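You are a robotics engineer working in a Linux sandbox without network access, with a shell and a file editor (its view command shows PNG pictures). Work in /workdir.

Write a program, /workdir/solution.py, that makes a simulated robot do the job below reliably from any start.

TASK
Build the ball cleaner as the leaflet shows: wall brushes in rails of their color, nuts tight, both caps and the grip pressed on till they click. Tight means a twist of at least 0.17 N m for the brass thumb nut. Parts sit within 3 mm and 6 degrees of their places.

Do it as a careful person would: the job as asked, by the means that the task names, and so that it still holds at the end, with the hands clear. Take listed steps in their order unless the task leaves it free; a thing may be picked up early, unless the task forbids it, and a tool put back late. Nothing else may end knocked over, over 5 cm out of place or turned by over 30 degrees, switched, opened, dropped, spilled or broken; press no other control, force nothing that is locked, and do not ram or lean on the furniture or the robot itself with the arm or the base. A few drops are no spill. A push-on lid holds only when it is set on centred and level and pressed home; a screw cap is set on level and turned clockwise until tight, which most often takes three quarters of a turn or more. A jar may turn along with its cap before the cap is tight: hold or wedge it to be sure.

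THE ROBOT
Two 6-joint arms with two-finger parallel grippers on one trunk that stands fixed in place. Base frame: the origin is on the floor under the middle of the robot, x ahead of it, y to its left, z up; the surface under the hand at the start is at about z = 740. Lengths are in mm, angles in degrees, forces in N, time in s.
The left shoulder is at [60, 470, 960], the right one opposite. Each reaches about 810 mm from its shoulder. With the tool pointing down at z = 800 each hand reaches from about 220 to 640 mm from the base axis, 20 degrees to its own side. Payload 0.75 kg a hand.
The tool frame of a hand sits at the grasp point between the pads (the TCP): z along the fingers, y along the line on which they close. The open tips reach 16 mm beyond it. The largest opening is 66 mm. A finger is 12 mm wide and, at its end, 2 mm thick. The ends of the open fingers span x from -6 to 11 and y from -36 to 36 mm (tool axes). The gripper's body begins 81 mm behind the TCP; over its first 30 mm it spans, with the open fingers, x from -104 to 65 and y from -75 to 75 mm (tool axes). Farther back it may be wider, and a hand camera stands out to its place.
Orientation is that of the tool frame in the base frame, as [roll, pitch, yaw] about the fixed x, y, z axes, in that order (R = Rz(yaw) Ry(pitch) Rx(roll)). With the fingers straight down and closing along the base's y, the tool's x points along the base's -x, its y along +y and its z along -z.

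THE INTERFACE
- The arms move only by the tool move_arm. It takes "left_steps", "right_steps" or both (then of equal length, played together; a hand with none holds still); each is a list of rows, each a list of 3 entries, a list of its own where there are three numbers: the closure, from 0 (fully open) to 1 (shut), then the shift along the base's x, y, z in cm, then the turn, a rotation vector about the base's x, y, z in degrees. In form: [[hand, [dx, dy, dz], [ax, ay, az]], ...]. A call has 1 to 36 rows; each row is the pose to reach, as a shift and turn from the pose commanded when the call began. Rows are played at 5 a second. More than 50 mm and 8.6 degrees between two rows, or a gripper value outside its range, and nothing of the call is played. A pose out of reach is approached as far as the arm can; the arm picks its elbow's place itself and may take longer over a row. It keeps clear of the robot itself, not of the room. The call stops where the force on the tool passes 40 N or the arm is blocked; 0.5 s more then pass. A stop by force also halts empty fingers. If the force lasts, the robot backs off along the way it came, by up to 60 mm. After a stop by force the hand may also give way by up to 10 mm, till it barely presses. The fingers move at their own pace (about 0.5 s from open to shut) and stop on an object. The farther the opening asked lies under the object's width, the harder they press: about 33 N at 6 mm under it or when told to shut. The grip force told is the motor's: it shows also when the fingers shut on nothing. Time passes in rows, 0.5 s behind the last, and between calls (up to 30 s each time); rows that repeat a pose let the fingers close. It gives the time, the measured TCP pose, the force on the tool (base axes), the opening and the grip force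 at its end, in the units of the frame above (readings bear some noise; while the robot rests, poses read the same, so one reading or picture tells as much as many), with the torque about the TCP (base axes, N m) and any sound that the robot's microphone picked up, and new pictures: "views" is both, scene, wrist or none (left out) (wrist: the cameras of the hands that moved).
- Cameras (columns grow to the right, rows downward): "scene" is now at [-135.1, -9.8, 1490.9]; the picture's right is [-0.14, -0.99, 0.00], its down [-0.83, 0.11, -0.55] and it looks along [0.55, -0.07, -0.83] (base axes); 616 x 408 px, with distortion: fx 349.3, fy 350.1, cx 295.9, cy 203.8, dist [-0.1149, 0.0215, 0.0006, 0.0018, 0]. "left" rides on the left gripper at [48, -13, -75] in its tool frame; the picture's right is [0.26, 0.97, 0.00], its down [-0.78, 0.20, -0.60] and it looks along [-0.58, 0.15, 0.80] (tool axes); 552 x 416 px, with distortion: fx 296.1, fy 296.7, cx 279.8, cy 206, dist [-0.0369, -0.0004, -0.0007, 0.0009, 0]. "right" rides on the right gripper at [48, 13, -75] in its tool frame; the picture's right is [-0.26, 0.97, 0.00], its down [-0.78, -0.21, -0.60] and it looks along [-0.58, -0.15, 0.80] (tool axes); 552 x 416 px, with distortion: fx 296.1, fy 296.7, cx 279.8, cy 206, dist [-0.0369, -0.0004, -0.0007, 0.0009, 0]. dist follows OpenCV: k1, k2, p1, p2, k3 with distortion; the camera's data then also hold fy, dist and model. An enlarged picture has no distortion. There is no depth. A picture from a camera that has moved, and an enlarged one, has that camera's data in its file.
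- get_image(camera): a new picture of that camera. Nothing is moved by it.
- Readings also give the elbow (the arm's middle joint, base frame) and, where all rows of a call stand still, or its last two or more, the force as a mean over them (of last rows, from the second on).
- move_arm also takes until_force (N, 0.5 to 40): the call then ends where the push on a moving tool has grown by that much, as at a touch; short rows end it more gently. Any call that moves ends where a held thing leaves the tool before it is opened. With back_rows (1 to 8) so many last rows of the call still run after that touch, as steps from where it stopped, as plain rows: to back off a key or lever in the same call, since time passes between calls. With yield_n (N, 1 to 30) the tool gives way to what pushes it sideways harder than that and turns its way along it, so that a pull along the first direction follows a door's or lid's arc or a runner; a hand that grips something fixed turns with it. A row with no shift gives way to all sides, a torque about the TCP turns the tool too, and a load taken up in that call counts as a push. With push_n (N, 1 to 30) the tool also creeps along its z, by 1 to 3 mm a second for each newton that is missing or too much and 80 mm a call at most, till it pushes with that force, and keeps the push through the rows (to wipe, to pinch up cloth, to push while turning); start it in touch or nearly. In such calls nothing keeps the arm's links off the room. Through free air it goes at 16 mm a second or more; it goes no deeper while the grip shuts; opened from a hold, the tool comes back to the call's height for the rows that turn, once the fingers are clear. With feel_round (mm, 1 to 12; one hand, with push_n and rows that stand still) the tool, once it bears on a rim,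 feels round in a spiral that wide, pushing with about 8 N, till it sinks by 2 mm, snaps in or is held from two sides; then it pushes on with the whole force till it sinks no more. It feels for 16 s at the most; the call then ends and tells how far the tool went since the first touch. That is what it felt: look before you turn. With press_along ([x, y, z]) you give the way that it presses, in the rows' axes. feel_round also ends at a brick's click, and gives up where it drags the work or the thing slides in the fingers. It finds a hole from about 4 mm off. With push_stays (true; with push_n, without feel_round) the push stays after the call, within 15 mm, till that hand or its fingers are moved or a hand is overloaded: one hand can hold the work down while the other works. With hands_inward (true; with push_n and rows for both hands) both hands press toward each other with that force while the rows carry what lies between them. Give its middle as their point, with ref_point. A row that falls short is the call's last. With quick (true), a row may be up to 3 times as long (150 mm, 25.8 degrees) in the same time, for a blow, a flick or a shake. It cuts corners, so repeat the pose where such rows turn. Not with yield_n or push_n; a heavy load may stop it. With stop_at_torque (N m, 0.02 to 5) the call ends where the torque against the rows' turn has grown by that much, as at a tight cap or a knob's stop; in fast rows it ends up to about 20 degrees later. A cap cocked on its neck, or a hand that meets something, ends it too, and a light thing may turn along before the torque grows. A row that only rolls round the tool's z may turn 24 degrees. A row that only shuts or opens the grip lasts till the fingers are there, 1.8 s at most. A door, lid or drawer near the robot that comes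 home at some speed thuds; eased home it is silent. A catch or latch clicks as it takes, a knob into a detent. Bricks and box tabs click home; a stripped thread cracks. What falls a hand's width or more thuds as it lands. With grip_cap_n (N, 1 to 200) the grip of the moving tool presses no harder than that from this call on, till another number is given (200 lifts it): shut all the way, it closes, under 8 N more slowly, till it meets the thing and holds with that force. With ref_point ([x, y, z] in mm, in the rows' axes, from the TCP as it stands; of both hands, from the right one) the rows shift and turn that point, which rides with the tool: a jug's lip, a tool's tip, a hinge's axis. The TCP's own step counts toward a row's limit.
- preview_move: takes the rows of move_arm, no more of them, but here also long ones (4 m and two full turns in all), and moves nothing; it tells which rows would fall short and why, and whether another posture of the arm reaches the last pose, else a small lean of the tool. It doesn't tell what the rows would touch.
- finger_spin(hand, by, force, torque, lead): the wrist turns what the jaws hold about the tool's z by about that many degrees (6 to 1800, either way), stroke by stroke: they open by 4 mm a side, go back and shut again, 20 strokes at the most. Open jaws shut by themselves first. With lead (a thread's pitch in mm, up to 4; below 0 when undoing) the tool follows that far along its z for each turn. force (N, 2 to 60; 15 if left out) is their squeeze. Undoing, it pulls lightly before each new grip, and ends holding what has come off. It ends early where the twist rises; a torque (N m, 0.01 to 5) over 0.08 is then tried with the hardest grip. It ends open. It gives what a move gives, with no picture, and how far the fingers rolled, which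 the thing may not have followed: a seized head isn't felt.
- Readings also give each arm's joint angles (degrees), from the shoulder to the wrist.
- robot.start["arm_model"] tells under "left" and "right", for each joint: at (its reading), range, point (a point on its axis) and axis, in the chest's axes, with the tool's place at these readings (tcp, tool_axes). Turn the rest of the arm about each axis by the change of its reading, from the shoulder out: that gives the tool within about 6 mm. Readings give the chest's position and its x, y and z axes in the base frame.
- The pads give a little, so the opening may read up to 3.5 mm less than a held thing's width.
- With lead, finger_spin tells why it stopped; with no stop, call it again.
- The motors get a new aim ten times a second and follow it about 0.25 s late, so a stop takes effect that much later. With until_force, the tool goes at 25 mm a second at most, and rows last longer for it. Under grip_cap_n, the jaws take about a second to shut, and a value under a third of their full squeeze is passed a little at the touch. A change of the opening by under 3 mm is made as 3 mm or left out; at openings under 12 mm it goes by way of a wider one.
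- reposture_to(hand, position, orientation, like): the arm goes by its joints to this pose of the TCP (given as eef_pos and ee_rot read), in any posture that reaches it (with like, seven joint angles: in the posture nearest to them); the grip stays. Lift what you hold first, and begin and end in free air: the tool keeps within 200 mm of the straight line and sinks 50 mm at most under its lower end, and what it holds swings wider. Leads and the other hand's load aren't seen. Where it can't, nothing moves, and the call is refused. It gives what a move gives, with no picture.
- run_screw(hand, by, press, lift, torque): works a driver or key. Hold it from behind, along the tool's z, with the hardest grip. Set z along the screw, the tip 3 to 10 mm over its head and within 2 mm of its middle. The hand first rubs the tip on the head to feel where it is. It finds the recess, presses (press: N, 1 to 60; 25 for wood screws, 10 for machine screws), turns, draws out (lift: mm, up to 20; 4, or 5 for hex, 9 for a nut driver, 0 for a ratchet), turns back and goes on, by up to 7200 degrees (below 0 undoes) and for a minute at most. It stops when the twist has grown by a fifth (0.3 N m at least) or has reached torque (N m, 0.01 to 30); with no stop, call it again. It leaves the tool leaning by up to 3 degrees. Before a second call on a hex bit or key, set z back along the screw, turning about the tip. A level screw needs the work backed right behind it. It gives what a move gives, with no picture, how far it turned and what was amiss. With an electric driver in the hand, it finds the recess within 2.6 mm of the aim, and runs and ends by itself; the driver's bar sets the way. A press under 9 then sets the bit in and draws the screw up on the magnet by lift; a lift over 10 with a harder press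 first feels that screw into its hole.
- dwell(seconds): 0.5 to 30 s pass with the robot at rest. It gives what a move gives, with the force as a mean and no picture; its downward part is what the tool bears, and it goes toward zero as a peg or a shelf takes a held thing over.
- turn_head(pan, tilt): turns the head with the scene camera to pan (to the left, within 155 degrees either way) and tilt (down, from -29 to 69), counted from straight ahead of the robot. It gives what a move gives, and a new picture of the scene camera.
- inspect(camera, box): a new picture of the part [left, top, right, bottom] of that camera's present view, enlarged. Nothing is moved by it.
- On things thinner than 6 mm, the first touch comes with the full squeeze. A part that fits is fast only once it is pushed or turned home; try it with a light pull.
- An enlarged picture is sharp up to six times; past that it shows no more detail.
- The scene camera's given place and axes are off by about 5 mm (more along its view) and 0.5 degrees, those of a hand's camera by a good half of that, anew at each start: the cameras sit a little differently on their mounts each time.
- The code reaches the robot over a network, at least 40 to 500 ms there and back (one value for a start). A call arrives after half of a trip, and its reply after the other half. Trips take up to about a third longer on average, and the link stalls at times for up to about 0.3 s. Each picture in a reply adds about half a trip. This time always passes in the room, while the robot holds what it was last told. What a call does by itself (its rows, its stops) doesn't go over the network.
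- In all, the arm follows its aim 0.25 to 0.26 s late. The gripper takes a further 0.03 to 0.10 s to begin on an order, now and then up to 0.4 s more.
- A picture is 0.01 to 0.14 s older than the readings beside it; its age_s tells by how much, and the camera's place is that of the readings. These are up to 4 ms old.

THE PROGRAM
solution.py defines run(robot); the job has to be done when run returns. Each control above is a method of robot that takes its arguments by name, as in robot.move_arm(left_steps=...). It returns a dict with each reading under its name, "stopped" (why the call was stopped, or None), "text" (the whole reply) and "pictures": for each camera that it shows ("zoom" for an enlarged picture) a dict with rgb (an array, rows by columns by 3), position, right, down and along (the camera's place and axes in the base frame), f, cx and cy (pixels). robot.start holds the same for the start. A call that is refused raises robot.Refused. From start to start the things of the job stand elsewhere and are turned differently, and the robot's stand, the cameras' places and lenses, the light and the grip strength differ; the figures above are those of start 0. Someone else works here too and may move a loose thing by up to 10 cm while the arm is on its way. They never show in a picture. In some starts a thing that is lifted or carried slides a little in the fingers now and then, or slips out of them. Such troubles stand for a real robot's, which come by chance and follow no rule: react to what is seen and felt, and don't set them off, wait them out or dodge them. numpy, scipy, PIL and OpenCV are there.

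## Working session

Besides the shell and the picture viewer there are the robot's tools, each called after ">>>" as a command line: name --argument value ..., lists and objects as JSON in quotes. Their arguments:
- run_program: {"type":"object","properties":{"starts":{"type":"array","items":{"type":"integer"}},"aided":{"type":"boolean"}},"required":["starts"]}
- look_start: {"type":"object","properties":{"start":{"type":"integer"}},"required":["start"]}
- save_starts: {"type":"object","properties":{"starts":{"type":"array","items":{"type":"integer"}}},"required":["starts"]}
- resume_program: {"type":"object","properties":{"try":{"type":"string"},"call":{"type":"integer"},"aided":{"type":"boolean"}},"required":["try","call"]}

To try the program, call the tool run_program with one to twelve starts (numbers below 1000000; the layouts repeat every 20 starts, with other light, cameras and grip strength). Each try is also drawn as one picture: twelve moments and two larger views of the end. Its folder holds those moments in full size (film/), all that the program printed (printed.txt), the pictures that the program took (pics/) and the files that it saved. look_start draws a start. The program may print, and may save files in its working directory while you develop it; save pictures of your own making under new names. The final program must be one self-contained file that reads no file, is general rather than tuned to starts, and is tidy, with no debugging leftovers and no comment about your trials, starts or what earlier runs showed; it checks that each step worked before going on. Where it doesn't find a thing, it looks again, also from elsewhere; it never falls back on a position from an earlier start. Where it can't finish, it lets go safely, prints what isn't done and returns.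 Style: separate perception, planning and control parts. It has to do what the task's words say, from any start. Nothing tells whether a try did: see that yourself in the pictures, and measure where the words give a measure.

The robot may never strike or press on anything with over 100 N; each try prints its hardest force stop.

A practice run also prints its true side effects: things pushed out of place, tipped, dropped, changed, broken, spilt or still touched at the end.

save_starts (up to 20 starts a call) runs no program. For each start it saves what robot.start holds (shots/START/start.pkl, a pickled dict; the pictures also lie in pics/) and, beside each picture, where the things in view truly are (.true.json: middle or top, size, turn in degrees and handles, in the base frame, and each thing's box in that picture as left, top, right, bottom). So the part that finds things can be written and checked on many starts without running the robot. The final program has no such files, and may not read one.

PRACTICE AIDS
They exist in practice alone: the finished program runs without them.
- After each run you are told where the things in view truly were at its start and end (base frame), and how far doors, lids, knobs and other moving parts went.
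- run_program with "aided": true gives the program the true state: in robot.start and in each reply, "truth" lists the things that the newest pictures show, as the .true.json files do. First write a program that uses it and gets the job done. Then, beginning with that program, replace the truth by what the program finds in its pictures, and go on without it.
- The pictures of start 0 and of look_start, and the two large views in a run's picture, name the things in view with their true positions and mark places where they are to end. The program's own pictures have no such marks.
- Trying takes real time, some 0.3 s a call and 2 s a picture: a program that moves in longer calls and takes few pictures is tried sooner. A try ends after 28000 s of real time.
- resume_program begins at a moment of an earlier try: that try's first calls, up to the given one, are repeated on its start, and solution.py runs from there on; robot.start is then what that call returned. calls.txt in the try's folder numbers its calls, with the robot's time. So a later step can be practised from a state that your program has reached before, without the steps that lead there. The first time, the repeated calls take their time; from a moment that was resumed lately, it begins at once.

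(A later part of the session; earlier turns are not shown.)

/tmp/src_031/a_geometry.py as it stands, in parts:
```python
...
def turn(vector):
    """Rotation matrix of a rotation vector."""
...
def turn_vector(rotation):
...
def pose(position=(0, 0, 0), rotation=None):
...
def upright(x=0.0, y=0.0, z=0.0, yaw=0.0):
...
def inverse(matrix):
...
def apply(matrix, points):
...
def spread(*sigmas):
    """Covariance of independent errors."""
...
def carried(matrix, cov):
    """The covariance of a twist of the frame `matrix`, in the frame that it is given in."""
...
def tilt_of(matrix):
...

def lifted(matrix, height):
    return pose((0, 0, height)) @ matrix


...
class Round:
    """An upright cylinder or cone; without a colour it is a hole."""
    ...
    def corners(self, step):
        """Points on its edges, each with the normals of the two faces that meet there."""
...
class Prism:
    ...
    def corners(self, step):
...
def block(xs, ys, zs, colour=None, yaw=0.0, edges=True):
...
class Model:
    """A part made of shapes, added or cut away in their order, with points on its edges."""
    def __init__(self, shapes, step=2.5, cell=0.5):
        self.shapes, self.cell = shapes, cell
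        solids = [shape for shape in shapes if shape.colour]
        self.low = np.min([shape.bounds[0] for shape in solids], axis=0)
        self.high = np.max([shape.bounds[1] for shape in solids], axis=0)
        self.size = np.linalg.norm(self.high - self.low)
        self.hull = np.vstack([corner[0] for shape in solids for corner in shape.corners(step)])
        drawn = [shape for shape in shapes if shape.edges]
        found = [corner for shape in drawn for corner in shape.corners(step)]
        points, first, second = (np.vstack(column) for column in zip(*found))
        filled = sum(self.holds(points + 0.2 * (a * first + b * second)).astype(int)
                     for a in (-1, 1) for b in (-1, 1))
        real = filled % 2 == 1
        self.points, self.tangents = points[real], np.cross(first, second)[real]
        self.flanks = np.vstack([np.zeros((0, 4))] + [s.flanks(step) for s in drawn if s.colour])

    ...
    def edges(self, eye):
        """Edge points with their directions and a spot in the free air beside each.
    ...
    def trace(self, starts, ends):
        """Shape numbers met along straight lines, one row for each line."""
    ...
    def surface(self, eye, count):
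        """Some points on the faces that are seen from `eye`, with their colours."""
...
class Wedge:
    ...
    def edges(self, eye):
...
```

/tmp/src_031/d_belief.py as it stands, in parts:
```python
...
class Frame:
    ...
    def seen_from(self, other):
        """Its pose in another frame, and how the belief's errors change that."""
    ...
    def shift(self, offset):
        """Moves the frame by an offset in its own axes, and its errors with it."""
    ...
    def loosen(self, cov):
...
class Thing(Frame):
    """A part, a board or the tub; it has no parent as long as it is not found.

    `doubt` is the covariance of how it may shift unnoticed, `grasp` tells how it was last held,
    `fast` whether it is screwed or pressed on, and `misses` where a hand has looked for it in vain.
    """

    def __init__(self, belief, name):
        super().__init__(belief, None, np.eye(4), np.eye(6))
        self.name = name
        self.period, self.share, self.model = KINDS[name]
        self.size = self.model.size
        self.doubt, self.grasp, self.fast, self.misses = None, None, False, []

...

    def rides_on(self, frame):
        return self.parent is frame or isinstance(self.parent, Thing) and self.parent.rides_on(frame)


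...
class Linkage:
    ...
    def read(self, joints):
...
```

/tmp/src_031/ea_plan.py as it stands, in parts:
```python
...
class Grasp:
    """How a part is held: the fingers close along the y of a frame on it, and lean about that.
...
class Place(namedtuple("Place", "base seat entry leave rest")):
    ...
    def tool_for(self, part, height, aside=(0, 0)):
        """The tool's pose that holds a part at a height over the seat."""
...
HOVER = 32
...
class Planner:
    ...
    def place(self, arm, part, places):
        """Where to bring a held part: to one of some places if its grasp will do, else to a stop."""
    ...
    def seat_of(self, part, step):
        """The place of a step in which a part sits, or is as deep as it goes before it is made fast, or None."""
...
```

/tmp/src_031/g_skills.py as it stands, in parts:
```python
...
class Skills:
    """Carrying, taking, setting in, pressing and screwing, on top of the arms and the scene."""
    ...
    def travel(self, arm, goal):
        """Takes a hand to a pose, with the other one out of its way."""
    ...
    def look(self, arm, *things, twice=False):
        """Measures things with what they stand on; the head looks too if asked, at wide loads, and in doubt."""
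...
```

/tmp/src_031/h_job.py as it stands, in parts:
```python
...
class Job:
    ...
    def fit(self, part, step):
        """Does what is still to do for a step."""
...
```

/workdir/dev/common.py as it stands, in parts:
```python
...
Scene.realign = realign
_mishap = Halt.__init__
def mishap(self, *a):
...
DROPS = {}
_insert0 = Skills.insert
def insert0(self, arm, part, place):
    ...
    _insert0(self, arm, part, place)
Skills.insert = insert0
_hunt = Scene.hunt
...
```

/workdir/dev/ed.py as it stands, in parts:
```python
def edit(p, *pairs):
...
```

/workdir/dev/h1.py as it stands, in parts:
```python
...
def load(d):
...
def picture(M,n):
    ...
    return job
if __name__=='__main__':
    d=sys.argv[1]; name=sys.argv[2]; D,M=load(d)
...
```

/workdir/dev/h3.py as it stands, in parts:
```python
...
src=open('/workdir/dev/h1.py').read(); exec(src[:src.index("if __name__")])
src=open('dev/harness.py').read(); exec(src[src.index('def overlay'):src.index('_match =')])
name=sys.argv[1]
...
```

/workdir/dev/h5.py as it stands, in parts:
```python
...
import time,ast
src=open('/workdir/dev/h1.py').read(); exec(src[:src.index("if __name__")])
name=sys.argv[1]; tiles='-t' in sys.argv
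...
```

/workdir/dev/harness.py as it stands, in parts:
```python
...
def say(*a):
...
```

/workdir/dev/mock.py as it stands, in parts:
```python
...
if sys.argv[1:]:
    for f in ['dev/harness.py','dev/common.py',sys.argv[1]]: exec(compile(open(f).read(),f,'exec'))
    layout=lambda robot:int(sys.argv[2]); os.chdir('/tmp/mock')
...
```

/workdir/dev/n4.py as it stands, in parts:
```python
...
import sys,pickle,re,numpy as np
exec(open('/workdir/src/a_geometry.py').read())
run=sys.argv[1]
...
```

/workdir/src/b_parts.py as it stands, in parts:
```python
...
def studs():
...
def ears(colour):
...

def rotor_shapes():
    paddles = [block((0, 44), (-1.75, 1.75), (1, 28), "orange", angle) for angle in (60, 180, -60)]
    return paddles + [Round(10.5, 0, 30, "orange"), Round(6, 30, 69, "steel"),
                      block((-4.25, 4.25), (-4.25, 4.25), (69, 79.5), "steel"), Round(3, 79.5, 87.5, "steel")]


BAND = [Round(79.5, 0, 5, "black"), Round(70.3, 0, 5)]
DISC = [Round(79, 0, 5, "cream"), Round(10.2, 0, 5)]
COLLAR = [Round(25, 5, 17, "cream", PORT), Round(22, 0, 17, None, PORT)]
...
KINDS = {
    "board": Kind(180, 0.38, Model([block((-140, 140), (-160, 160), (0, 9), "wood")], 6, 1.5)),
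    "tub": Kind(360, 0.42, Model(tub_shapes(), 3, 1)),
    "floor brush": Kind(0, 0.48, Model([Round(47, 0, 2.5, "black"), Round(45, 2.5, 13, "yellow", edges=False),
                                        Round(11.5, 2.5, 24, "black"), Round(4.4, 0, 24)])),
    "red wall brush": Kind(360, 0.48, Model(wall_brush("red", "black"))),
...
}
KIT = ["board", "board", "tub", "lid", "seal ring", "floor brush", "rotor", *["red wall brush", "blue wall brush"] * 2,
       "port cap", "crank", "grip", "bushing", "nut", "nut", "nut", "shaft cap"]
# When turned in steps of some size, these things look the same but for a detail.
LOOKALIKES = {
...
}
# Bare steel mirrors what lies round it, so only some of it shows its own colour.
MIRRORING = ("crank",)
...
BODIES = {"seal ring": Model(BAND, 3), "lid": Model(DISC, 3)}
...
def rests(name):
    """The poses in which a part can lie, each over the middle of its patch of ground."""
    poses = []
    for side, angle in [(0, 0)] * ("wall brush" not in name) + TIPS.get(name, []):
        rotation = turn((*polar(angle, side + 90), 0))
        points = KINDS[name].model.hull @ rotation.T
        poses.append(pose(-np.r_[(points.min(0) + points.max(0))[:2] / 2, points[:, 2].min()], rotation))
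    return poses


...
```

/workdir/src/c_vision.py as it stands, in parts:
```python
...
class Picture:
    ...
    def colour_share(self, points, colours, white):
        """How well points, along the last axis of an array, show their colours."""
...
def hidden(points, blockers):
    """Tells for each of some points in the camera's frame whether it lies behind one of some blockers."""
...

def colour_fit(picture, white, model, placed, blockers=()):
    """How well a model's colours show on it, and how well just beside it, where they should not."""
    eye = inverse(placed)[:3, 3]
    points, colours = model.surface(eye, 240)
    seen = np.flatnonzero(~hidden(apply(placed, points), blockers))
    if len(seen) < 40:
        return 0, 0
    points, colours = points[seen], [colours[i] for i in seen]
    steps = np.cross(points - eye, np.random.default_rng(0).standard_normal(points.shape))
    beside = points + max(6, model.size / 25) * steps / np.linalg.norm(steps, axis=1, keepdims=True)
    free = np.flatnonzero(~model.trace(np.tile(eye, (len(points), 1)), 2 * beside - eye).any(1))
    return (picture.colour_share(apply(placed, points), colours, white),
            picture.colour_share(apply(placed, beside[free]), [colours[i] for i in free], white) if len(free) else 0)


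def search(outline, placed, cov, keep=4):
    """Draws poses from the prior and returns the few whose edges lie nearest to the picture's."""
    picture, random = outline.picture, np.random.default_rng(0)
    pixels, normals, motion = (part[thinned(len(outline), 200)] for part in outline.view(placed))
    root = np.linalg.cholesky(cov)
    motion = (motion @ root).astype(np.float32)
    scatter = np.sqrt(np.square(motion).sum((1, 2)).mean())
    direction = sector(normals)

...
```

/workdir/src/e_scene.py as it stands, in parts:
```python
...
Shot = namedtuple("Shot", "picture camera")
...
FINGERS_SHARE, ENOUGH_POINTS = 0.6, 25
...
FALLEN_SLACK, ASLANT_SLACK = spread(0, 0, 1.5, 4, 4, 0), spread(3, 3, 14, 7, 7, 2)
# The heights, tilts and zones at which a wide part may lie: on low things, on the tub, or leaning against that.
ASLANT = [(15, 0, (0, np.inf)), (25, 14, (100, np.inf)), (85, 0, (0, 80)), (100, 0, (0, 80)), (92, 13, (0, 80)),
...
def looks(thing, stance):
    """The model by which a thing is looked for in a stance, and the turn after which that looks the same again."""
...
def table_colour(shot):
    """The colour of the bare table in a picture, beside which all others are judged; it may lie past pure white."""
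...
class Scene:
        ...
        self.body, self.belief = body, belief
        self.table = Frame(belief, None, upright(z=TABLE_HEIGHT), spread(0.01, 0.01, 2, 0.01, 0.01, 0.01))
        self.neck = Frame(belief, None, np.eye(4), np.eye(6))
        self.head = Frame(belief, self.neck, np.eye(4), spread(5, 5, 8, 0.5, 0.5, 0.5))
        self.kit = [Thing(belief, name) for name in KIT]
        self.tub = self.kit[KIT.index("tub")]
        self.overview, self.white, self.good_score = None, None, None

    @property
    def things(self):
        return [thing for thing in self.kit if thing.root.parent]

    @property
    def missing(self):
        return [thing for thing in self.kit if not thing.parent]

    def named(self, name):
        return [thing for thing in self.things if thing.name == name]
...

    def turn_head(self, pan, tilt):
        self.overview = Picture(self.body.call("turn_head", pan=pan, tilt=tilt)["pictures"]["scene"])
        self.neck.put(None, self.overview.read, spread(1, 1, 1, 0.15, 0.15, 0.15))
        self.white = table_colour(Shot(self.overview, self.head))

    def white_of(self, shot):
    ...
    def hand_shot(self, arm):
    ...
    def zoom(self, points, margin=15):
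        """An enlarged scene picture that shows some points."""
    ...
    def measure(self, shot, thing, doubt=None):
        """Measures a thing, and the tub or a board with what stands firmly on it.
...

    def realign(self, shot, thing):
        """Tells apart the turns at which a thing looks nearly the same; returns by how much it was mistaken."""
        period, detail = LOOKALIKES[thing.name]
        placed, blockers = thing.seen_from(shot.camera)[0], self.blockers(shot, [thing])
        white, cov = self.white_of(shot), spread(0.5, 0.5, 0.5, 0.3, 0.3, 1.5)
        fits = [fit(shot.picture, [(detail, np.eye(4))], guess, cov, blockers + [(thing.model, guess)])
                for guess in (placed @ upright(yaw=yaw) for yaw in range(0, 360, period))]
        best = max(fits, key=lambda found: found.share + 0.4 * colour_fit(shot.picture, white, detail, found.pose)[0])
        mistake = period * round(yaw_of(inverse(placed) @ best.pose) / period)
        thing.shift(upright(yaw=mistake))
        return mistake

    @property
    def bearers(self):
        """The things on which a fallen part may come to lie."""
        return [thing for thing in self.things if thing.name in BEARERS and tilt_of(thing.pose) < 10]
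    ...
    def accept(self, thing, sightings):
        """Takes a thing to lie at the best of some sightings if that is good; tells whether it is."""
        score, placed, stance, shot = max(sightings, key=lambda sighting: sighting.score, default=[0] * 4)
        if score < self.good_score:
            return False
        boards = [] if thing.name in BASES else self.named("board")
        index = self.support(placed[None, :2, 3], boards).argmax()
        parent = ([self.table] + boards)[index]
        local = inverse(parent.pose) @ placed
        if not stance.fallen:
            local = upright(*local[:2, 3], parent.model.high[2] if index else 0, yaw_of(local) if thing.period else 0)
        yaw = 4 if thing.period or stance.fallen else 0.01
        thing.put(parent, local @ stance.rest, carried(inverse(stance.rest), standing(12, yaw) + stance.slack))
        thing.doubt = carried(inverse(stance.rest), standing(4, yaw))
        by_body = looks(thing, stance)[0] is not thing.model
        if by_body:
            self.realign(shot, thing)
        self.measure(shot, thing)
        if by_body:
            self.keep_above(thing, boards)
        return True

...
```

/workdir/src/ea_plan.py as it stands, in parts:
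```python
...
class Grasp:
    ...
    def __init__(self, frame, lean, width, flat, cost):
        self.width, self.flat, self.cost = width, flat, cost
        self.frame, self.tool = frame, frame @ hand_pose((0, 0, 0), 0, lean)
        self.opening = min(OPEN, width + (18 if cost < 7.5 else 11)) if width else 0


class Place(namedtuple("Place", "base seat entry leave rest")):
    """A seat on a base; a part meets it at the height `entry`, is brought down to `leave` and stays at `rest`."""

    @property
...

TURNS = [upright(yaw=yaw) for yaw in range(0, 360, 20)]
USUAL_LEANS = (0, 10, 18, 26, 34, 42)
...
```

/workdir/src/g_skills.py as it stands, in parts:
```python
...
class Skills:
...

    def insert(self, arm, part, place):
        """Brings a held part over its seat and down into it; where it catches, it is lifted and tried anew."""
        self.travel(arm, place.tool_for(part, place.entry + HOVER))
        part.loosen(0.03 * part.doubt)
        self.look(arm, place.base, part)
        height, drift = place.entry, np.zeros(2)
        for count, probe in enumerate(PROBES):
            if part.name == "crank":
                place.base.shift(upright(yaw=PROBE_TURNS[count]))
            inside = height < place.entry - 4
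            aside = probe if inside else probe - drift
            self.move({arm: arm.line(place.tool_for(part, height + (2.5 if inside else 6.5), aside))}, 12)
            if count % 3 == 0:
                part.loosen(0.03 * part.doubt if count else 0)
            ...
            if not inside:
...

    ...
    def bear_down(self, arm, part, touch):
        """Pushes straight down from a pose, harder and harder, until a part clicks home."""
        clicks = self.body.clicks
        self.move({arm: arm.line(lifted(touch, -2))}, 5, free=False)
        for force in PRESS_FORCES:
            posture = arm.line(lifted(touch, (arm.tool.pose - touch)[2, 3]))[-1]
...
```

```bash
cd /workdir && cat > /tmp/e.py <<'EOF'
exec(open('dev/ed.py').read())
edit('src/a_geometry.py',
('''        found = [corner for shape in drawn for corner in shape.corners(step)]
''','''        found = [[np.zeros((0, 3))] * 3] + [corner for shape in drawn for corner in shape.corners(step)]
'''),
('''def lifted(matrix, height):
''','''def angle_between(first, second):
    return np.linalg.norm(turn_vector(first[:3, :3].T @ second[:3, :3]))


def turns(step):
    return [upright(yaw=yaw) for yaw in range(0, 360, step)]


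def lifted(matrix, height):
'''))
s=open('src/b_parts.py').read()
a=s.index('# When turned in steps'); b=s.index('# Bare steel mirrors')
s=s[:a]+'''# These things look the same in some poses, but for a detail.
END_FOR_END = [np.eye(4), pose((0, 0, 60), turn((180, 0, 0)))]
LOOKALIKES = {
    "tub": (turns(90), Model(studs())),
    "red wall brush": (END_FOR_END, Model(brush_ends("red", "black"))),
    "blue wall brush": (END_FOR_END, Model(brush_ends("blue", "grey"))),
    "rotor": (turns(120), Model([SQUARE], 1)),
    "seal ring": (turns(4), Model(ears("black"))),
    "lid": (turns(4), Model(COLLAR + ears("cream"))),
}
'''+s[b:]
open('src/b_parts.py','w').write(s)
edit('src/b_parts.py',
('''def rotor_shapes():
''','''def brush_ends(colour, bristles):
    """The bare strip at the top of a wall brush, and the bristles at its foot."""
    return [block((-3, 3), (-12, 12), (49, 56), colour, edges=False),
            block((-13, -3), (-12, 12), (4, 11), bristles, edges=False)]


def rotor_shapes():
'''),
('''    return paddles + [Round(10.5, 0, 30, "orange"), Round(6, 30, 69, "steel"),
                      block((-4.25, 4.25), (-4.25, 4.25), (69, 79.5), "steel"), Round(3, 79.5, 87.5, "steel")]
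''','''    return paddles + [Round(10.5, 0, 30, "orange"), Round(6, 30, 69, "steel"), SQUARE, Round(3, 79.5, 87.5, "steel")]
'''),
('''BAND = [Round''','''SQUARE = block((-4.25, 4.25), (-4.25, 4.25), (69, 79.5), "steel")
BAND = [Round'''))
edit('src/d_belief.py',
('''    `fast` whether it is screwed or pressed on, and `misses` where a hand has looked for it in vain.
''','''    `fast` whether it is screwed or pressed on, `fallen` whether it was found out of its usual stance,
    and `misses` where a hand has looked for it in vain.
'''),
('''self.doubt, self.grasp, self.fast, self.misses = None, None, False, []''','''self.doubt, self.grasp, self.fast, self.fallen, self.misses = None, None, False, False, []'''),
('''    def rides_on(self, frame):
''','''    def recast(self, mistake):
        """Takes it to be in another pose that looks nearly the same."""
        self.shift(mistake)
        self.doubt = carried(inverse(mistake), self.doubt)
        self.grasp = self.grasp and self.grasp.moved(inverse(mistake))

    def rides_on(self, frame):
'''))
s=open('src/e_scene.py').read()
a=s.index('    def realign'); b=s.index('    @property\n    def bearers')
s=s[:a]+'''    def realign(self, shot, thing):
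        """Tells apart the poses in which a thing looks nearly the same; returns whether it was much mistaken."""
        poses, detail = LOOKALIKES[thing.name]
        placed, others, white = thing.seen_from(shot.camera)[0], self.blockers(shot, [thing]), self.white_of(shot)
        fits, scores = [], []
        for guess in placed @ poses:
            blockers = others + [(thing.model, guess)]
            fits.append(fit(shot.picture, [(detail, np.eye(4))], guess, DETAIL_SLACK, blockers))
            scores.append(fits[-1].share + 0.4 * colour_fit(shot.picture, white, detail, fits[-1].pose, blockers)[0])
        best = fits[np.argmax(scores) if max(scores) > scores[0] + 0.03 else 0]
        mistake = min(poses, key=lambda other: angle_between(placed @ other, best.pose))
        thing.recast(mistake)
        return angle_between(mistake, np.eye(4)) > 10

'''+s[b:]
open('src/e_scene.py','w').write(s)
edit('src/e_scene.py',
('''# The heights, tilts and zones''','''DETAIL_SLACK = spread(0.5, 0.5, 0.5, 0.3, 0.3, 1.5)
# The heights, tilts and zones'''),
('''        by_body = looks(thing, stance)[0] is not thing.model
''','''        thing.fallen = stance.fallen
        by_body = looks(thing, stance)[0] is not thing.model
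'''),
('''        plain = inside > 0.5 and found.share > thing.share and found.count >= ENOUGH_POINTS \\
''','''        middle, normal = (ground @ stance.rest)[:3, [3, 2]].T
        edge_on = thing.name in BODIES and abs(normal @ middle) < 0.15 * np.linalg.norm(middle)
        plain = inside > 0.5 and found.share > thing.share and found.count >= ENOUGH_POINTS and not edge_on \\
'''))
edit('src/ea_plan.py',
('''        self.width, self.flat, self.cost = width, flat, cost
''','''        self.lean, self.width, self.flat, self.cost = lean, width, flat, cost
'''),
('''if width else 0

''','''if width else 0

    def moved(self, offset):
        return Grasp(offset @ self.frame, self.lean, self.width, self.flat, self.cost)

'''),
("TURNS = [upright(yaw=yaw) for yaw in range(0, 360, 20)]","TURNS = turns(20)"))
edit('src/g_skills.py',
('''    def insert(self, arm, part, place):
        """Brings a held part over its seat and down into it; where it catches, it is lifted and tried anew."""
        self.travel(arm, place.tool_for(part, place.entry + HOVER))
        part.loosen(0.03 * part.doubt)
        self.look(arm, place.base, part)
''','''    def hover(self, arm, part, place):
        """Brings a held part over its seat, and looks at both."""
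        self.travel(arm, place.tool_for(part, place.entry + HOVER))
        part.loosen(0.03 * part.doubt)
        self.look(arm, place.base, part)

    def insert(self, arm, part, place):
        """Brings a part down from over its seat; where it catches, it is lifted and tried anew."""
'''))
edit('src/h_job.py',
('''            if self.planner.seat_of(part, step) \\
                    or part.name == "rotor" and self.scene.realign(self.scene.hand_shot(arm), part):
                return
''','''            doubtful = part.name == "rotor" or part.fallen and "wall brush" in part.name
            if self.planner.seat_of(part, step) or doubtful and self.scene.realign(self.scene.hand_shot(arm), part):
                return
'''),
('''        else:
            clicks = self.body.clicks
''','''            return
        self.skills.hover(arm, part, place)
        doubtful = part.fallen and part.name in LOOKALIKES and part.name != "rotor"
        if not (doubtful and self.scene.realign(self.scene.zoom(part.corners), part)):
            clicks = self.body.clicks
'''))
edit('dev/common.py' if '_insert0' in open('dev/common.py').read() else 'dev/harness.py',
('_insert0 = Skills.insert','_insert0 = Skills.hover'),('Skills.insert = insert0','Skills.hover = insert0'))
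EOF
python3 /tmp/e.py; grep -n "turns" src/*.py; grep -ln "_realign" dev/*.py
```

```text
src/a_geometry.py:88:def turns(step):
src/b_parts.py:95:    "tub": (turns(90), Model(studs())),
src/b_parts.py:98:    "rotor": (turns(120), Model([SQUARE], 1)),
src/b_parts.py:99:    "seal ring": (turns(4), Model(ears("black"))),
src/b_parts.py:100:    "lid": (turns(4), Model(COLLAR + ears("cream"))),
src/b_parts.py:105:# After a fall, a wide part is first looked for by its round body, which is the same at all turns.
src/c_vision.py:143:def sweep(picture, white, model, rest, turns, spots, step):
src/c_vision.py:144:    """Tries a resting model at many spots and turns of its ground, all in the camera's frame.
src/c_vision.py:146:    Returns the likely poses of the ground, the best first.
src/c_vision.py:150:    for rotation in turns:
src/c_vision.py:188:    """Draws poses from the prior and returns the few whose edges lie nearest to the picture's."""
src/c_vision.py:228:    """Pulls the outline onto the nearest edges; returns the twist, its information and the support."""
src/d_belief.py:165:        """The lever with which the hand's weight turns each joint."""
src/e_scene.py:137:        """Fits models that ride on a frame to a picture; learns from a fit with the `least` share and returns it.
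src/e_scene.py:175:        """Tells apart the poses in which a thing looks nearly the same; returns whether it was much mistaken."""
src/e_scene.py:224:        turns = [to_camera[:3, :3] @ turn((0, 0, yaw)) for yaw in np.arange(0, period or 1, yaw_step)]
src/e_scene.py:227:        for ground in sweep(shot.picture, white, model, stance.rest, turns, spots, step) if len(spots) else ():
src/ea_plan.py:45:TURNS = turns(20)
src/ea_plan.py:97:# The wrist turns a nut about the tool's own axis.
src/f_control.py:57:        """The torque with which the hand turns something clockwise."""
src/f_control.py:188:        """Plays a list of aims for each arm; returns why they were stopped, or None."""
src/f_control.py:205:        """Draws the arms along ways of postures, through `free` air or not; returns why they were stopped."""
src/f_control.py:224:        """Waits for the fingers, takes up an aim and rolls to a clockwise angle; returns why it was stopped."""
src/g_skills.py:7:# The crank's square is also tried at these turns.
src/g_skills.py:182:        """Lowers a held part in short steps, so that it never bears hard on anything; returns its offset."""
src/g_skills.py:282:        """Rolls the open hand back round a nut, and turns the nut on; tells whether it began to hold against that."""
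src/g_skills.py:299:        """Takes a nut anew and twists it in small steps, past a pair of its flats; returns the greatest torque."""
src/h_job.py:65:        """Draws the tub to the workplace if it is farther from there than `slack`; a long pull also turns it."""
dev/common.py
```

```bash
cd /workdir && cat > /tmp/e.py <<'EOF'
exec(open('dev/ed.py').read())
edit('src/a_geometry.py',("def turns(step):","def yaws(step):"),
('''        found = [[np.zeros((0, 3))] * 3] + [corner for shape in drawn for corner in shape.corners(step)]
''','''        found = [corner for shape in drawn for corner in shape.corners(step)]
'''))
edit('src/ea_plan.py',("TURNS = turns(20)","TURNS = yaws(20)"))
s=open('src/b_parts.py').read()
a=s.index('def brush_ends'); b=s.index('def rotor_shapes'); s=s[:a]+s[b:]
a=s.index('# These things look the same'); b=s.index('# Bare steel mirrors')
s=s[:a]+'''# These things look the same in some poses but for a detail, whose edges and colours count by the given weights.
Lookalike = namedtuple("Lookalike", "poses detail edges colours")
END_FOR_END = [np.eye(4), pose((0, 0, 60), turn((180, 0, 0)))]
LOOKALIKES = {
    "tub": Lookalike(yaws(90), Model(studs()), 1, 0.4),
    "red wall brush": Lookalike(END_FOR_END, KINDS["red wall brush"].model, 0, 1),
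    "blue wall brush": Lookalike(END_FOR_END, KINDS["blue wall brush"].model, 0, 1),
    "rotor": Lookalike(yaws(120), Model([SQUARE], 1), 1, 0),
    "seal ring": Lookalike(yaws(4), Model(ears("black")), 1, 0.6),
    "lid": Lookalike(yaws(4), Model(COLLAR + ears("cream")), 1, 0.4),
}
'''+s[b:]
open('src/b_parts.py','w').write(s)
edit('src/c_vision.py',("def colour_fit(picture, white, model, placed, blockers=()):","def colour_fit(picture, white, model, placed, blockers, count=240):"),
("model.surface(eye, 240)","model.surface(eye, count)"),("if len(seen) < 40:","if len(seen) < count / 6:"))
edit('src/e_scene.py',
("poses, detail = LOOKALIKES[thing.name]","poses, detail, edges, colours = LOOKALIKES[thing.name]"),
('''            scores.append(fits[-1].share + 0.4 * colour_fit(shot.picture, white, detail, fits[-1].pose, blockers)[0])
''','''            inside = colour_fit(shot.picture, white, detail, fits[-1].pose, blockers, 2400 // len(poses) + 200)[0]
            scores.append(edges * fits[-1].share + colours * inside)
'''))
EOF
python3 /tmp/e.py; cat > dev/f1.py <<'EOF'
# end-for-end scores on logged wall-brush fits: python3 dev/f1.py RUN ...
src=open('/workdir/dev/h1.py').read(); exec(src[:src.index("if __name__")])
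for d in sys.argv[1:]:
    D,M=load('runs/'+d); out=[]
    for f in D['fits']:
        if 'wall brush' in f['name'] and f['group']==1 and f['share']>0.5 and f['n'] in M and (f['cam']!='scene' or tilt_of(f['world'])>20 or f['world'][2,3]>770):
            pic=picture(M,f['n'])
            class C: pose=f['campose']
            if f['cam']=='scene':
                nh=max(l['n'] for l in D['log'] if l['n']<=f['n'] and l['name']=='turn_head'); white=table_colour(Shot(picture(M,nh),C))
            else: white=table_colour(Shot(pic,C))
            m=KINDS[f['name']].model; sc=[]
            for p in END_FOR_END:
                g=fit(pic,[(m,np.eye(4))],f['pose']@p,DETAIL_SLACK).pose
                sc.append(colour_fit(pic,white,m,g,[],1400)[0])
            eye=inverse(f['pose'])[:3,3]-(0,0,30); eye/=np.linalg.norm(eye)
            out.append(f"{f['n']}{f['cam'][0]}{f['name'][0].upper()} t{tilt_of(f['world']):.0f} f{-eye[0]:.1f} {sc[0]:.2f} {100*(sc[0]-sc[1]):+.0f}")
    print(d,' | '.join(out),flush=True)
EOF
python3 dev/f1.py 029_start319 029_start345 029_start387 > /tmp/o1 & python3 dev/f1.py 023_start100 023_start109 023_start111 >/tmp/o2; wait; cat /tmp/o1 /tmp/o2
```

```text
029_start319 63lR t0 f0.4 0.83 +3 | 65lR t0 f0.5 0.82 +2 | 70lR t1 f0.6 0.80 +3 | 73lR t1 f0.6 0.83 +8 | 75lR t0 f0.6 0.83 +7 | 85lR t1 f0.5 0.86 +7 | 87lB t0 f0.6 0.87 +3 | 89lB t0 f0.7 0.88 +1 | 93lB t1 f0.8 0.88 +3 | 95lB t0 f0.8 0.81 +1 | 97lB t0 f0.8 0.80 +1 | 106lB t1 f0.6 0.64 -1 | 108lR t0 f0.5 0.84 +4 | 110lR t0 f0.5 0.83 +3 | 114lR t1 f0.6 0.80 +4 | 116lR t0 f0.6 0.81 +2 | 118lR t0 f0.6 0.81 +1 | 126lR t1 f0.5 0.75 +5 | 128lB t0 f0.5 0.85 -0 | 130lB t0 f0.6 0.88 +2 | 135lB t1 f0.6 0.90 +3 | 137lB t0 f0.6 0.92 +4 | 139lB t0 f0.6 0.91 +4 | 154lB t2 f0.5 0.93 +4
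029_start345 63lR t0 f0.5 0.79 +3 | 65lR t0 f0.5 0.76 +2 | 70lR t2 f0.6 0.71 +3 | 73lR t0 f0.6 0.74 +7 | 75lR t0 f0.6 0.70 +6 | 84lR t1 f0.5 0.74 +5 | 86lB t0 f0.6 0.90 +4 | 88lB t0 f0.7 0.86 +0 | 94lB t1 f0.8 0.85 +2 | 96lB t0 f0.8 0.80 +1 | 98lB t0 f0.8 0.77 +1 | 110lB t1 f0.6 0.63 -2 | 112lR t0 f0.5 0.77 +2 | 114lR t0 f0.6 0.77 +2 | 120lR t1 f0.6 0.70 +4 | 122lR t1 f0.6 0.76 +5 | 124lR t0 f0.6 0.74 +4 | 133lR t1 f0.5 0.74 +5 | 135lB t0 f0.5 0.86 +1 | 137lB t0 f0.6 0.87 +1 | 142lB t1 f0.6 0.88 +3 | 144lB t0 f0.6 0.88 +4 | 146lB t0 f0.6 0.85 +4 | 154lB t4 f0.5 0.88 +2
029_start387 64lR t0 f0.4 0.81 +3 | 66lR t0 f0.5 0.81 +3 | 70lR t1 f0.6 0.75 +2 | 73lR t1 f0.6 0.81 +7 | 75lR t0 f0.6 0.79 +5 | 84lR t1 f0.5 0.82 +6 | 86lB t0 f0.6 0.76 +3 | 88lB t0 f0.8 0.88 +4 | 92lB t1 f0.8 0.84 +2 | 94lB t0 f0.8 0.81 +2 | 96lB t0 f0.8 0.82 +2 | 105lB t2 f0.7 0.66 +1 | 107lR t0 f0.5 0.80 +4 | 109lR t0 f0.5 0.78 +4 | 113lR t1 f0.6 0.72 +3 | 115lR t2 f0.6 0.81 +5 | 117lR t0 f0.6 0.83 +5 | 126lR t1 f0.4 0.84 +6 | 128lB t0 f0.4 0.83 +0 | 130lB t0 f0.5 0.86 +1 | 134lB t1 f0.6 0.88 +3 | 136lB t0 f0.6 0.92 +3 | 138lB t0 f0.6 0.91 +3 | 147lB t2 f0.5 0.92 +1
023_start100 39lR t0 f0.5 0.69 +1 | 42lR t0 f0.5 0.66 +1 | 47lR t1 f0.6 0.63 +2 | 60lR t0 f0.5 0.69 +1 | 62lR t0 f0.5 0.67 +3 | 66lR t1 f0.6 0.62 +1 | 69lR t1 f0.6 0.76 +9 | 71lR t0 f0.6 0.74 +9 | 82lR t1 f0.5 0.82 +7 | 84lB t0 f0.6 0.87 +3 | 88lB t0 f0.7 0.84 +0 | 93lB t1 f0.8 0.84 +2 | 104sB t93 f0.5 0.89 +7 | 112sB t93 f0.5 0.89 +7 | 120sB t88 f0.5 0.82 -7 | 128sB t93 f0.5 0.89 +7 | 136sB t88 f-0.5 0.61 +1 | 138lR t0 f0.5 0.70 +3 | 140lR t0 f0.5 0.69 +2 | 146lR t1 f0.6 0.59 +1 | 159lR t0 f0.5 0.70 +3 | 161lR t0 f0.5 0.68 +2 | 165lR t1 f0.6 0.59 +3 | 167lR t0 f0.6 0.75 +5 | 169lR t0 f0.6 0.73 +5 | 180lR t2 f0.5 0.84 +6 | 182lB t0 f0.4 0.82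 +1 | 186lB t0 f0.6 0.85 +1 | 190lB t2 f0.6 0.85 +3 | 201sB t87 f-0.7 0.98 +2 | 203lB t87 f-0.8 0.98 +1 | 205lB t87 f-0.7 0.99 +1
023_start109 38lR t0 f0.5 0.81 +3 | 40lR t0 f0.5 0.78 +1 | 44lR t1 f0.6 0.73 +4 | 55sR t113 f-0.8 0.98 -1 | 57lR t113 f-1.0 0.19 +3 | 61lR t113 f-1.0 0.34 +6 | 65lR t111 f-1.0 0.61 +9 | 67lR t90 f-1.0 0.92 +3 | 74lR t89 f-1.0 0.94 +1 | 77rR t89 f-0.5 0.92 +3 | 79rR t89 f-0.4 0.85 +5 | 84rR t91 f-0.3 0.71 +2 | 86rR t1 f-0.3 0.29 -4 | 88rR t0 f-0.3 0.57 +0 | 97rR t0 f-0.2 0.29 -2 | 99lB t0 f0.6 0.88 +3 | 103lB t0 f0.7 0.86 +1 | 109lB t2 f0.8 0.84 +4 | 166lB t0 f0.5 0.82 +1 | 169lB t0 f0.6 0.84 +1 | 173lB t1 f0.6 0.86 +3 | 175lB t1 f0.6 0.88 +3 | 177lB t0 f0.6 0.88 +3 | 186lB t1 f0.5 0.91 +3 | 188lR t0 f0.5 0.80 +4 | 190lR t0 f0.6 0.80 +4 | 196lR t1 f0.6 0.70 +3 | 209lR t0 f0.5 0.78 +3 | 211lR t0 f0.6 0.77 +3 | 216lR t2 f0.6 0.69 +5 | 219lR t1 f0.6 0.78 +8 | 221lR t0 f0.6 0.76 +8 | 229lR t1 f0.5 0.86 +8 | 360lB t96 f0.6 0.50 +9 | 410sB t82 f1.0 0.13 -7 | 461lB t105 f1.0 0.59 +7
023_start111 52lR t0 f0.4 0.84 +4 | 55lR t0 f0.5 0.80 +2 | 59lR t1 f0.6 0.79 +3 | 72lR t0 f0.5 0.81 +4 | 74lR t0 f0.5 0.79 +2 | 78lR t1 f0.6 0.76 +4 | 81lR t2 f0.6 0.76 +8 | 83lR t0 f0.6 0.78 +7 | 92lR t1 f0.4 0.87 +7 | 94lB t0 f0.6 0.88 +3 | 96lB t0 f0.7 0.88 +2 | 100lB t1 f0.8 0.88 +2 | 111sB t92 f-0.7 0.00 +0 | 113lB t91 f-0.7 0.98 +0 | 117lB t91 f-0.6 1.00 +1 | 123lB t90 f-0.4 0.06 -2 | 125lB t90 f-0.4 0.01 -0 | 131lB t90 f-0.7 0.65 +2 | 133lB t89 f-0.7 0.82 +2 | 136lB t89 f-0.5 0.90 +2 | 141lB t89 f-0.4 0.88 +1 | 143lB t1 f-0.4 0.21 +1 | 145lB t0 f-0.4 0.10 +1 | 157lB t1 f-0.3 0.23 -3 | 159lR t0 f0.5 0.82 +5 | 161lR t0 f0.5 0.83 +4 | 165lR t2 f0.6 0.76 +4 | 180sR t103 f0.9 0.74 -0 | 188sR t105 f0.8 0.74 +3 | 196sR t99 f0.8 0.75 +3 | 204sR t87 f0.9 0.73 -0 | 212sR t99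 f0.8 0.75 +1 | 214lB t0 f0.5 0.84 +0 | 216lB t0 f0.5 0.87 +1 | 220lB t0 f0.6 0.89 +2 | 231sB t91 f0.8 0.80 -0 | 233lB t90 f1.0 0.65 +1 | 236lB t90 f1.0 0.70 +3 | 240lB t90 f1.0 0.77 +4 | 242lB t90 f1.0 0.76 +4 | 250lB t90 f1.0 0.67 +2 | 252lB t91 f0.8 0.76 +10 | 254lB t91 f0.8 0.73 +2 | 260lB t87 f0.7 0.76 +2 | 262lB t90 f0.7 0.73 +1 | 269lB t88 f0.8 0.75 +4 | 271lB t89 f1.0 0.69 +8 | 274lB t89 f0.9 0.71 +9 | 279lB t92 f0.9 0.72 +10 | 281lB t2 f0.9 0.83 +11 | 283lB t1 f0.9 0.83 +9 | 291lB t5 f0.8 0.68 +7
```

```bash
cd /workdir && cat > /tmp/c.py <<'EOF'
def contest(picture, white, model, first, second, blockers):
    eye = inverse(first)[:3, 3]
    points, colours = model.surface(eye, 2000)
    points, local = apply(first, points), inverse(second)
    met = model.trace(np.tile(local[:3, 3], (len(points), 1)), apply(local, 2 * points))
    rivals = [model.shapes[n - 1].colour if n else None for n in met[np.arange(len(met)), np.argmax(met > 0, axis=1)]]
    telling = [i for i in np.flatnonzero(~hidden(points, blockers)) if rivals[i] not in (None, colours[i])]
    if len(telling) < 40: return 0,len(telling)
    return picture.colour_share(points[telling], [colours[i] for i in telling], white) - picture.colour_share(points[telling], [rivals[i] for i in telling], white),len(telling)
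EOF
python3 - <<'EOF'
s=open('/workdir/dev/f1.py').read()
s=s.replace("for d in sys.argv","exec(open('/tmp/c.py').read())\nfor d in sys.argv")
a=s.index("            for p in END"); b=s.index("            eye=")
s=s[:a]+"            sc=contest(pic,white,m,f['pose'],f['pose']@END_FOR_END[1],[])\n"+s[b:]
s=s.replace("{sc[0]:.2f} {100*(sc[0]-sc[1]):+.0f}","n{sc[1]} {100*sc[0]:+.0f}")
open('/workdir/dev/f1.py','w').write(s)
EOF
python3 dev/f1.py 029_start319 029_start345 > /tmp/o1 & python3 dev/f1.py 023_start100 023_start109 023_start111 >/tmp/o2; wait; cat /tmp/o1 /tmp/o2
```

```text
029_start319 63lR t0 f0.4 n132 +41 | 65lR t0 f0.5 n125 +48 | 70lR t1 f0.6 n123 +49 | 73lR t1 f0.6 n123 +69 | 75lR t0 f0.6 n123 +70 | 85lR t1 f0.5 n132 +60 | 87lB t0 f0.6 n122 +28 | 89lB t0 f0.7 n118 +25 | 93lB t1 f0.8 n107 +22 | 95lB t0 f0.8 n108 +17 | 97lB t0 f0.8 n106 +15 | 106lB t1 f0.6 n112 +18 | 108lR t0 f0.5 n133 +40 | 110lR t0 f0.5 n123 +50 | 114lR t1 f0.6 n124 +50 | 116lR t0 f0.6 n124 +21 | 118lR t0 f0.6 n123 +21 | 126lR t1 f0.5 n131 +27 | 128lB t0 f0.5 n130 +14 | 130lB t0 f0.6 n124 +25 | 135lB t1 f0.6 n123 +29 | 137lB t0 f0.6 n123 +39 | 139lB t0 f0.6 n123 +34 | 154lB t2 f0.5 n133 +26
029_start345 63lR t0 f0.5 n129 +34 | 65lR t0 f0.5 n122 +51 | 70lR t2 f0.6 n123 +53 | 73lR t0 f0.6 n125 +56 | 75lR t0 f0.6 n124 +53 | 84lR t1 f0.5 n131 +67 | 86lB t0 f0.6 n117 +27 | 88lB t0 f0.7 n119 +12 | 94lB t1 f0.8 n110 +11 | 96lB t0 f0.8 n108 +8 | 98lB t0 f0.8 n106 +19 | 110lB t1 f0.6 n113 +21 | 112lR t0 f0.5 n131 +37 | 114lR t0 f0.6 n124 +46 | 120lR t1 f0.6 n129 +37 | 122lR t1 f0.6 n129 +42 | 124lR t0 f0.6 n129 +40 | 133lR t1 f0.5 n132 +43 | 135lB t0 f0.5 n129 +15 | 137lB t0 f0.6 n124 +20 | 142lB t1 f0.6 n123 +19 | 144lB t0 f0.6 n123 +32 | 146lB t0 f0.6 n122 +21 | 154lB t4 f0.5 n140 +30
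023_start100 39lR t0 f0.5 n130 +41 | 42lR t0 f0.5 n119 +45 | 47lR t1 f0.6 n118 +51 | 60lR t0 f0.5 n130 +41 | 62lR t0 f0.5 n118 +48 | 66lR t1 f0.6 n119 +51 | 69lR t1 f0.6 n122 +63 | 71lR t0 f0.6 n128 +60 | 82lR t1 f0.5 n129 +61 | 84lB t0 f0.6 n119 +24 | 88lB t0 f0.7 n109 +13 | 93lB t1 f0.8 n106 +11 | 104sB t93 f0.5 n257 +58 | 112sB t93 f0.5 n257 +57 | 120sB t88 f0.5 n267 -53 | 128sB t93 f0.5 n258 +58 | 136sB t88 f-0.5 n9 +0 | 138lR t0 f0.5 n127 +40 | 140lR t0 f0.5 n120 +48 | 146lR t1 f0.6 n120 +35 | 159lR t0 f0.5 n130 +41 | 161lR t0 f0.5 n119 +42 | 165lR t1 f0.6 n117 +33 | 167lR t0 f0.6 n115 +51 | 169lR t0 f0.6 n116 +48 | 180lR t2 f0.5 n131 +53 | 182lB t0 f0.4 n129 +10 | 186lB t0 f0.6 n122 +18 | 190lB t2 f0.6 n114 +18 | 201sB t87 f-0.7 n0 +0 | 203lB t87 f-0.8 n0 +0 | 205lB t87 f-0.7 n0 +0
023_start109 38lR t0 f0.5 n130 +38 | 40lR t0 f0.5 n123 +44 | 44lR t1 f0.6 n115 +59 | 55sR t113 f-0.8 n0 +0 | 57lR t113 f-1.0 n0 +0 | 61lR t113 f-1.0 n0 +0 | 65lR t111 f-1.0 n0 +0 | 67lR t90 f-1.0 n0 +0 | 74lR t89 f-1.0 n0 +0 | 77rR t89 f-0.5 n0 +0 | 79rR t89 f-0.4 n0 +0 | 84rR t91 f-0.3 n6 +0 | 86rR t1 f-0.3 n6 +0 | 88rR t0 f-0.3 n2 +0 | 97rR t0 f-0.2 n7 +0 | 99lB t0 f0.6 n106 +32 | 103lB t0 f0.7 n110 +20 | 109lB t2 f0.8 n111 +22 | 166lB t0 f0.5 n130 +17 | 169lB t0 f0.6 n115 +27 | 173lB t1 f0.6 n117 +26 | 175lB t1 f0.6 n116 +28 | 177lB t0 f0.6 n116 +30 | 186lB t1 f0.5 n118 +17 | 188lR t0 f0.5 n130 +39 | 190lR t0 f0.6 n116 +46 | 196lR t1 f0.6 n117 +43 | 209lR t0 f0.5 n130 +41 | 211lR t0 f0.6 n116 +53 | 216lR t2 f0.6 n117 +45 | 219lR t1 f0.6 n117 +62 | 221lR t0 f0.6 n117 +63 | 229lR t1 f0.5 n130 +57 | 360lB t96 f0.6 n188 +94 | 410sB t82 f1.0 n360 -1 | 461lB t105 f1.0 n324 +61
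023_start111 52lR t0 f0.4 n135 +35 | 55lR t0 f0.5 n125 +50 | 59lR t1 f0.6 n130 +45 | 72lR t0 f0.5 n130 +40 | 74lR t0 f0.5 n123 +50 | 78lR t1 f0.6 n124 +53 | 81lR t2 f0.6 n129 +47 | 83lR t0 f0.6 n130 +61 | 92lR t1 f0.4 n132 +58 | 94lB t0 f0.6 n124 +23 | 96lB t0 f0.7 n113 +14 | 100lB t1 f0.8 n111 +14 | 111sB t92 f-0.7 n0 +0 | 113lB t91 f-0.7 n0 +0 | 117lB t91 f-0.6 n0 +0 | 123lB t90 f-0.4 n0 +0 | 125lB t90 f-0.4 n0 +0 | 131lB t90 f-0.7 n0 +0 | 133lB t89 f-0.7 n0 +0 | 136lB t89 f-0.5 n0 +0 | 141lB t89 f-0.4 n1 +0 | 143lB t1 f-0.4 n1 +0 | 145lB t0 f-0.4 n1 +0 | 157lB t1 f-0.3 n7 +0 | 159lR t0 f0.5 n131 +41 | 161lR t0 f0.5 n122 +50 | 165lR t2 f0.6 n128 +39 | 180sR t103 f0.9 n389 +45 | 188sR t105 f0.8 n288 +56 | 196sR t99 f0.8 n316 +51 | 204sR t87 f0.9 n362 +44 | 212sR t99 f0.8 n335 +49 | 214lB t0 f0.5 n131 +2 | 216lB t0 f0.5 n123 +21 | 220lB t0 f0.6 n126 +18 | 231sB t91 f0.8 n345 +0 | 233lB t90 f1.0 n370 +13 | 236lB t90 f1.0 n355 +16 | 240lB t90 f1.0 n336 +28 | 242lB t90 f1.0 n343 +26 | 250lB t90 f1.0 n359 +14 | 252lB t91 f0.8 n146 +70 | 254lB t91 f0.8 n107 +12 | 260lB t87 f0.7 n116 -14 | 262lB t90 f0.7 n115 -18 | 269lB t88 f0.8 n112 +24 | 271lB t89 f1.0 n297 +37 | 274lB t89 f0.9 n245 +53 | 279lB t92 f0.9 n214 +62 | 281lB t2 f0.9 n192 +56 | 283lB t1 f0.9 n191 +63 | 291lB t5 f0.8 n136 +71
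```

```bash
cd /workdir && cat > /tmp/e.py <<'EOF'
exec(open('dev/ed.py').read())
s=open('src/b_parts.py').read()
a=s.index('# These things look the same'); b=s.index('# Bare steel mirrors')
s=s[:a]+'''# These things look the same at some turns but for a detail, whose colours count by a weight beside its edges.
LOOKALIKES = {
    "tub": (yaws(90), Model(studs()), 0.4), "rotor": (yaws(120), Model([SQUARE], 1), 0),
    "seal ring": (yaws(4), Model(ears("black")), 0.6), "lid": (yaws(4), Model(COLLAR + ears("cream")), 0.4),
}
# A wall brush looks the same end for end, but for the bare strip over its bristles.
WALL_BRUSHES = ("red wall brush", "blue wall brush")
END_FOR_END = pose((0, 0, 60), turn((180, 0, 0)))
'''+s[b:]
s=s.replace('''[(0, 0)] * ("wall brush" not in name)''','''[(0, 0)] * (name not in WALL_BRUSHES)''').replace('''*["red wall brush", "blue wall brush"] * 2,
       "port cap", "crank", "grip", "bushing", "nut", "nut", "nut", "shaft cap"]''','''*WALL_BRUSHES * 2,
       "port cap", "crank", "grip", "bushing", "nut", "nut", "nut", "shaft cap"]''').replace('''WALL_BRUSHES = ("red wall brush", "blue wall brush")
''','').replace('''KIT = [''','''WALL_BRUSHES = ("red wall brush", "blue wall brush")
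KIT = [''')
open('src/b_parts.py','w').write(s)
edit('src/c_vision.py',("def colour_fit(picture, white, model, placed, blockers, count=240):","def colour_fit(picture, white, model, placed, blockers):"),
("model.surface(eye, count)","model.surface(eye, 240)"),("if len(seen) < count / 6:","if len(seen) < 40:"),
('''def search(outline''','''def contest(picture, white, model, placed, rival, blockers):
    """By how much a model's colours show better at one pose than at a rival one, where the two differ."""
    points, colours = model.surface(inverse(placed)[:3, 3], 2000)
    points, local = apply(placed, points), inverse(rival)
    met = model.trace(np.tile(local[:3, 3], (len(points), 1)), apply(local, 2 * points))
    others = [number and model.shapes[number - 1].colour for number in met[range(len(met)), np.argmax(met > 0, axis=1)]]
    telling = [i for i in np.flatnonzero(~hidden(points, blockers)) if others[i] and others[i] != colours[i]]
    if len(telling) < 40:
        return 0
    own, other = (picture.colour_share(points[telling], [names[i] for i in telling], white) for names in (colours, others))
    return own - other


def search(outline'''))
s=open('src/e_scene.py').read()
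a=s.index('    def realign'); b=s.index('    @property\n    def bearers')
s=s[:a]+'''    def realign(self, shot, thing):
        """Tells apart the poses in which a thing looks nearly the same; returns whether it was much mistaken."""
        placed, blockers, white = thing.seen_from(shot.camera)[0], self.blockers(shot, [thing]), self.white_of(shot)
        if thing.name in WALL_BRUSHES:
            lead = contest(shot.picture, white, thing.model, placed, placed @ END_FOR_END, blockers)
            mistake = END_FOR_END if lead < -0.1 else np.eye(4)
        else:
            turns, detail, weight = LOOKALIKES[thing.name]
            fits = [fit(shot.picture, [(detail, np.eye(4))], guess, DETAIL_SLACK, blockers + [(thing.model, guess)])
                    for guess in placed @ turns]
            best = max(fits, key=lambda found: found.share
                       + weight * colour_fit(shot.picture, white, detail, found.pose, ())[0])
            mistake = min(turns, key=lambda other: angle_between(placed @ other, best.pose))
        thing.recast(mistake)
        return angle_between(mistake, np.eye(4)) > 10

    def recheck(self, part):
        """Looks from the head at a part that had fallen; returns whether it was mistaken for a lookalike pose."""
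        if not part.fallen or part.name not in (*WALL_BRUSHES, *BODIES):
            return False
        shot = self.zoom(part.corners)
        return bool(self.measure(shot, part)) and self.realign(shot, part)

'''+s[b:]
open('src/e_scene.py','w').write(s)
edit('src/e_scene.py',
('''        by_body = looks(thing, stance)[0] is not thing.model
        if by_body:
            self.realign(shot, thing)
        self.measure(shot, thing)
        if by_body:
''','''        if stance.fallen and thing.name in (*WALL_BRUSHES, *BODIES):
            self.realign(shot, thing)
        self.measure(shot, thing)
        if stance.fallen and thing.name in BODIES:
'''))
edit('src/h_job.py',
('''part.fallen and "wall brush" in part.name''','''part.fallen and part.name in WALL_BRUSHES'''),
('''        doubtful = part.fallen and part.name in LOOKALIKES and part.name != "rotor"
        if not (doubtful and self.scene.realign(self.scene.zoom(part.corners), part)):
''','''        if not self.scene.recheck(part):
'''))
edit('dev/common.py',("_mishap = Halt","""_contest = contest
def contest(*a):
    r = _contest(*a); say('  CONTEST', round(float(r), 2)); return r
_mishap = Halt"""))
EOF
python3 /tmp/e.py; ./build.sh dev/y2.py && (timeout 500 python3 dev/mock.py dev/y2.py 0 2>&1 | tail -5) & cd /workdir; python3 dev/h5.py "seal ring" 031_start116 031_start119 030_start115; python3 dev/h5.py lid 031_start122 031_start113; python3 dev/h5.py "seal ring" -t 031_start116 | head -1; wait
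```

```text
The ball cleaner is built.
time 825.6999999999996
robot time 826 cpu 15
031_start116 109 32s 1.24 [362.  16. 785.] t39 | -0.20 [288. -41. 812.] t0  -> [370.  14. 784.] y-14 t39 TRUE [364.0, 16.0, 788.0] -7.0 39
031_start119 107 25s 1.17 [337. -17. 805.] t41 | -0.26 [291. -40. 814.] t0  -> [345. -16. 802.] y6 t41 TRUE [346.0, -15.0, 804.0] 11.0 41
030_start115 111 7s 1.29 [513.  97. 745.] t7 | -0.27 [293. -40. 813.] t0  -> [522.  96. 749.] y0 t7 TRUE [516.0, 93.0, 752.0] 0.0 7
031_start122 146 7s 1.15 [ 362. -113.  801.] t46 | -0.13 [310. -48. 780.] t28  -> [ 375. -111.  804.] y30 t46 TRUE [381.0, -108.0, 799.0] 23.0 46
031_start113 150 7s 1.15 [ 380. -137.  794.] t33 | -0.38 [ 369. -104.  780.] t57  -> [ 392. -139.  797.] y5 t33 TRUE [396.0, -133.0, 796.0] 0.0 34
031_start116 115 36s 1.23 [362.  16. 785.] t39 | 0.93 [333.  11. 831.] t40  -> [371.  14. 784.] y-14 t39 TRUE [364.0, 16.0, 788.0] -7.0 39Traceback (most recent call last):
  File "/workdir/dev/h5.py", line 23, in <module>
    print(txt,'TRUE',tr.get('centre'),tr.get('yaw',0)+90,tr.get('tilt'),flush=True)
    ~~~~~^^^^^^^^^^^^^^^^^^^^^^^^^^^^^^^^^^^^^^^^^^^^^^^^^^^^^^^^^^^^^^^^^^^^^^^^^^
BrokenPipeError: [Errno 32] Broken pipe
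Exception ignored on flushing sys.stdout:
BrokenPipeError: [Errno 32] Broken pipe
```

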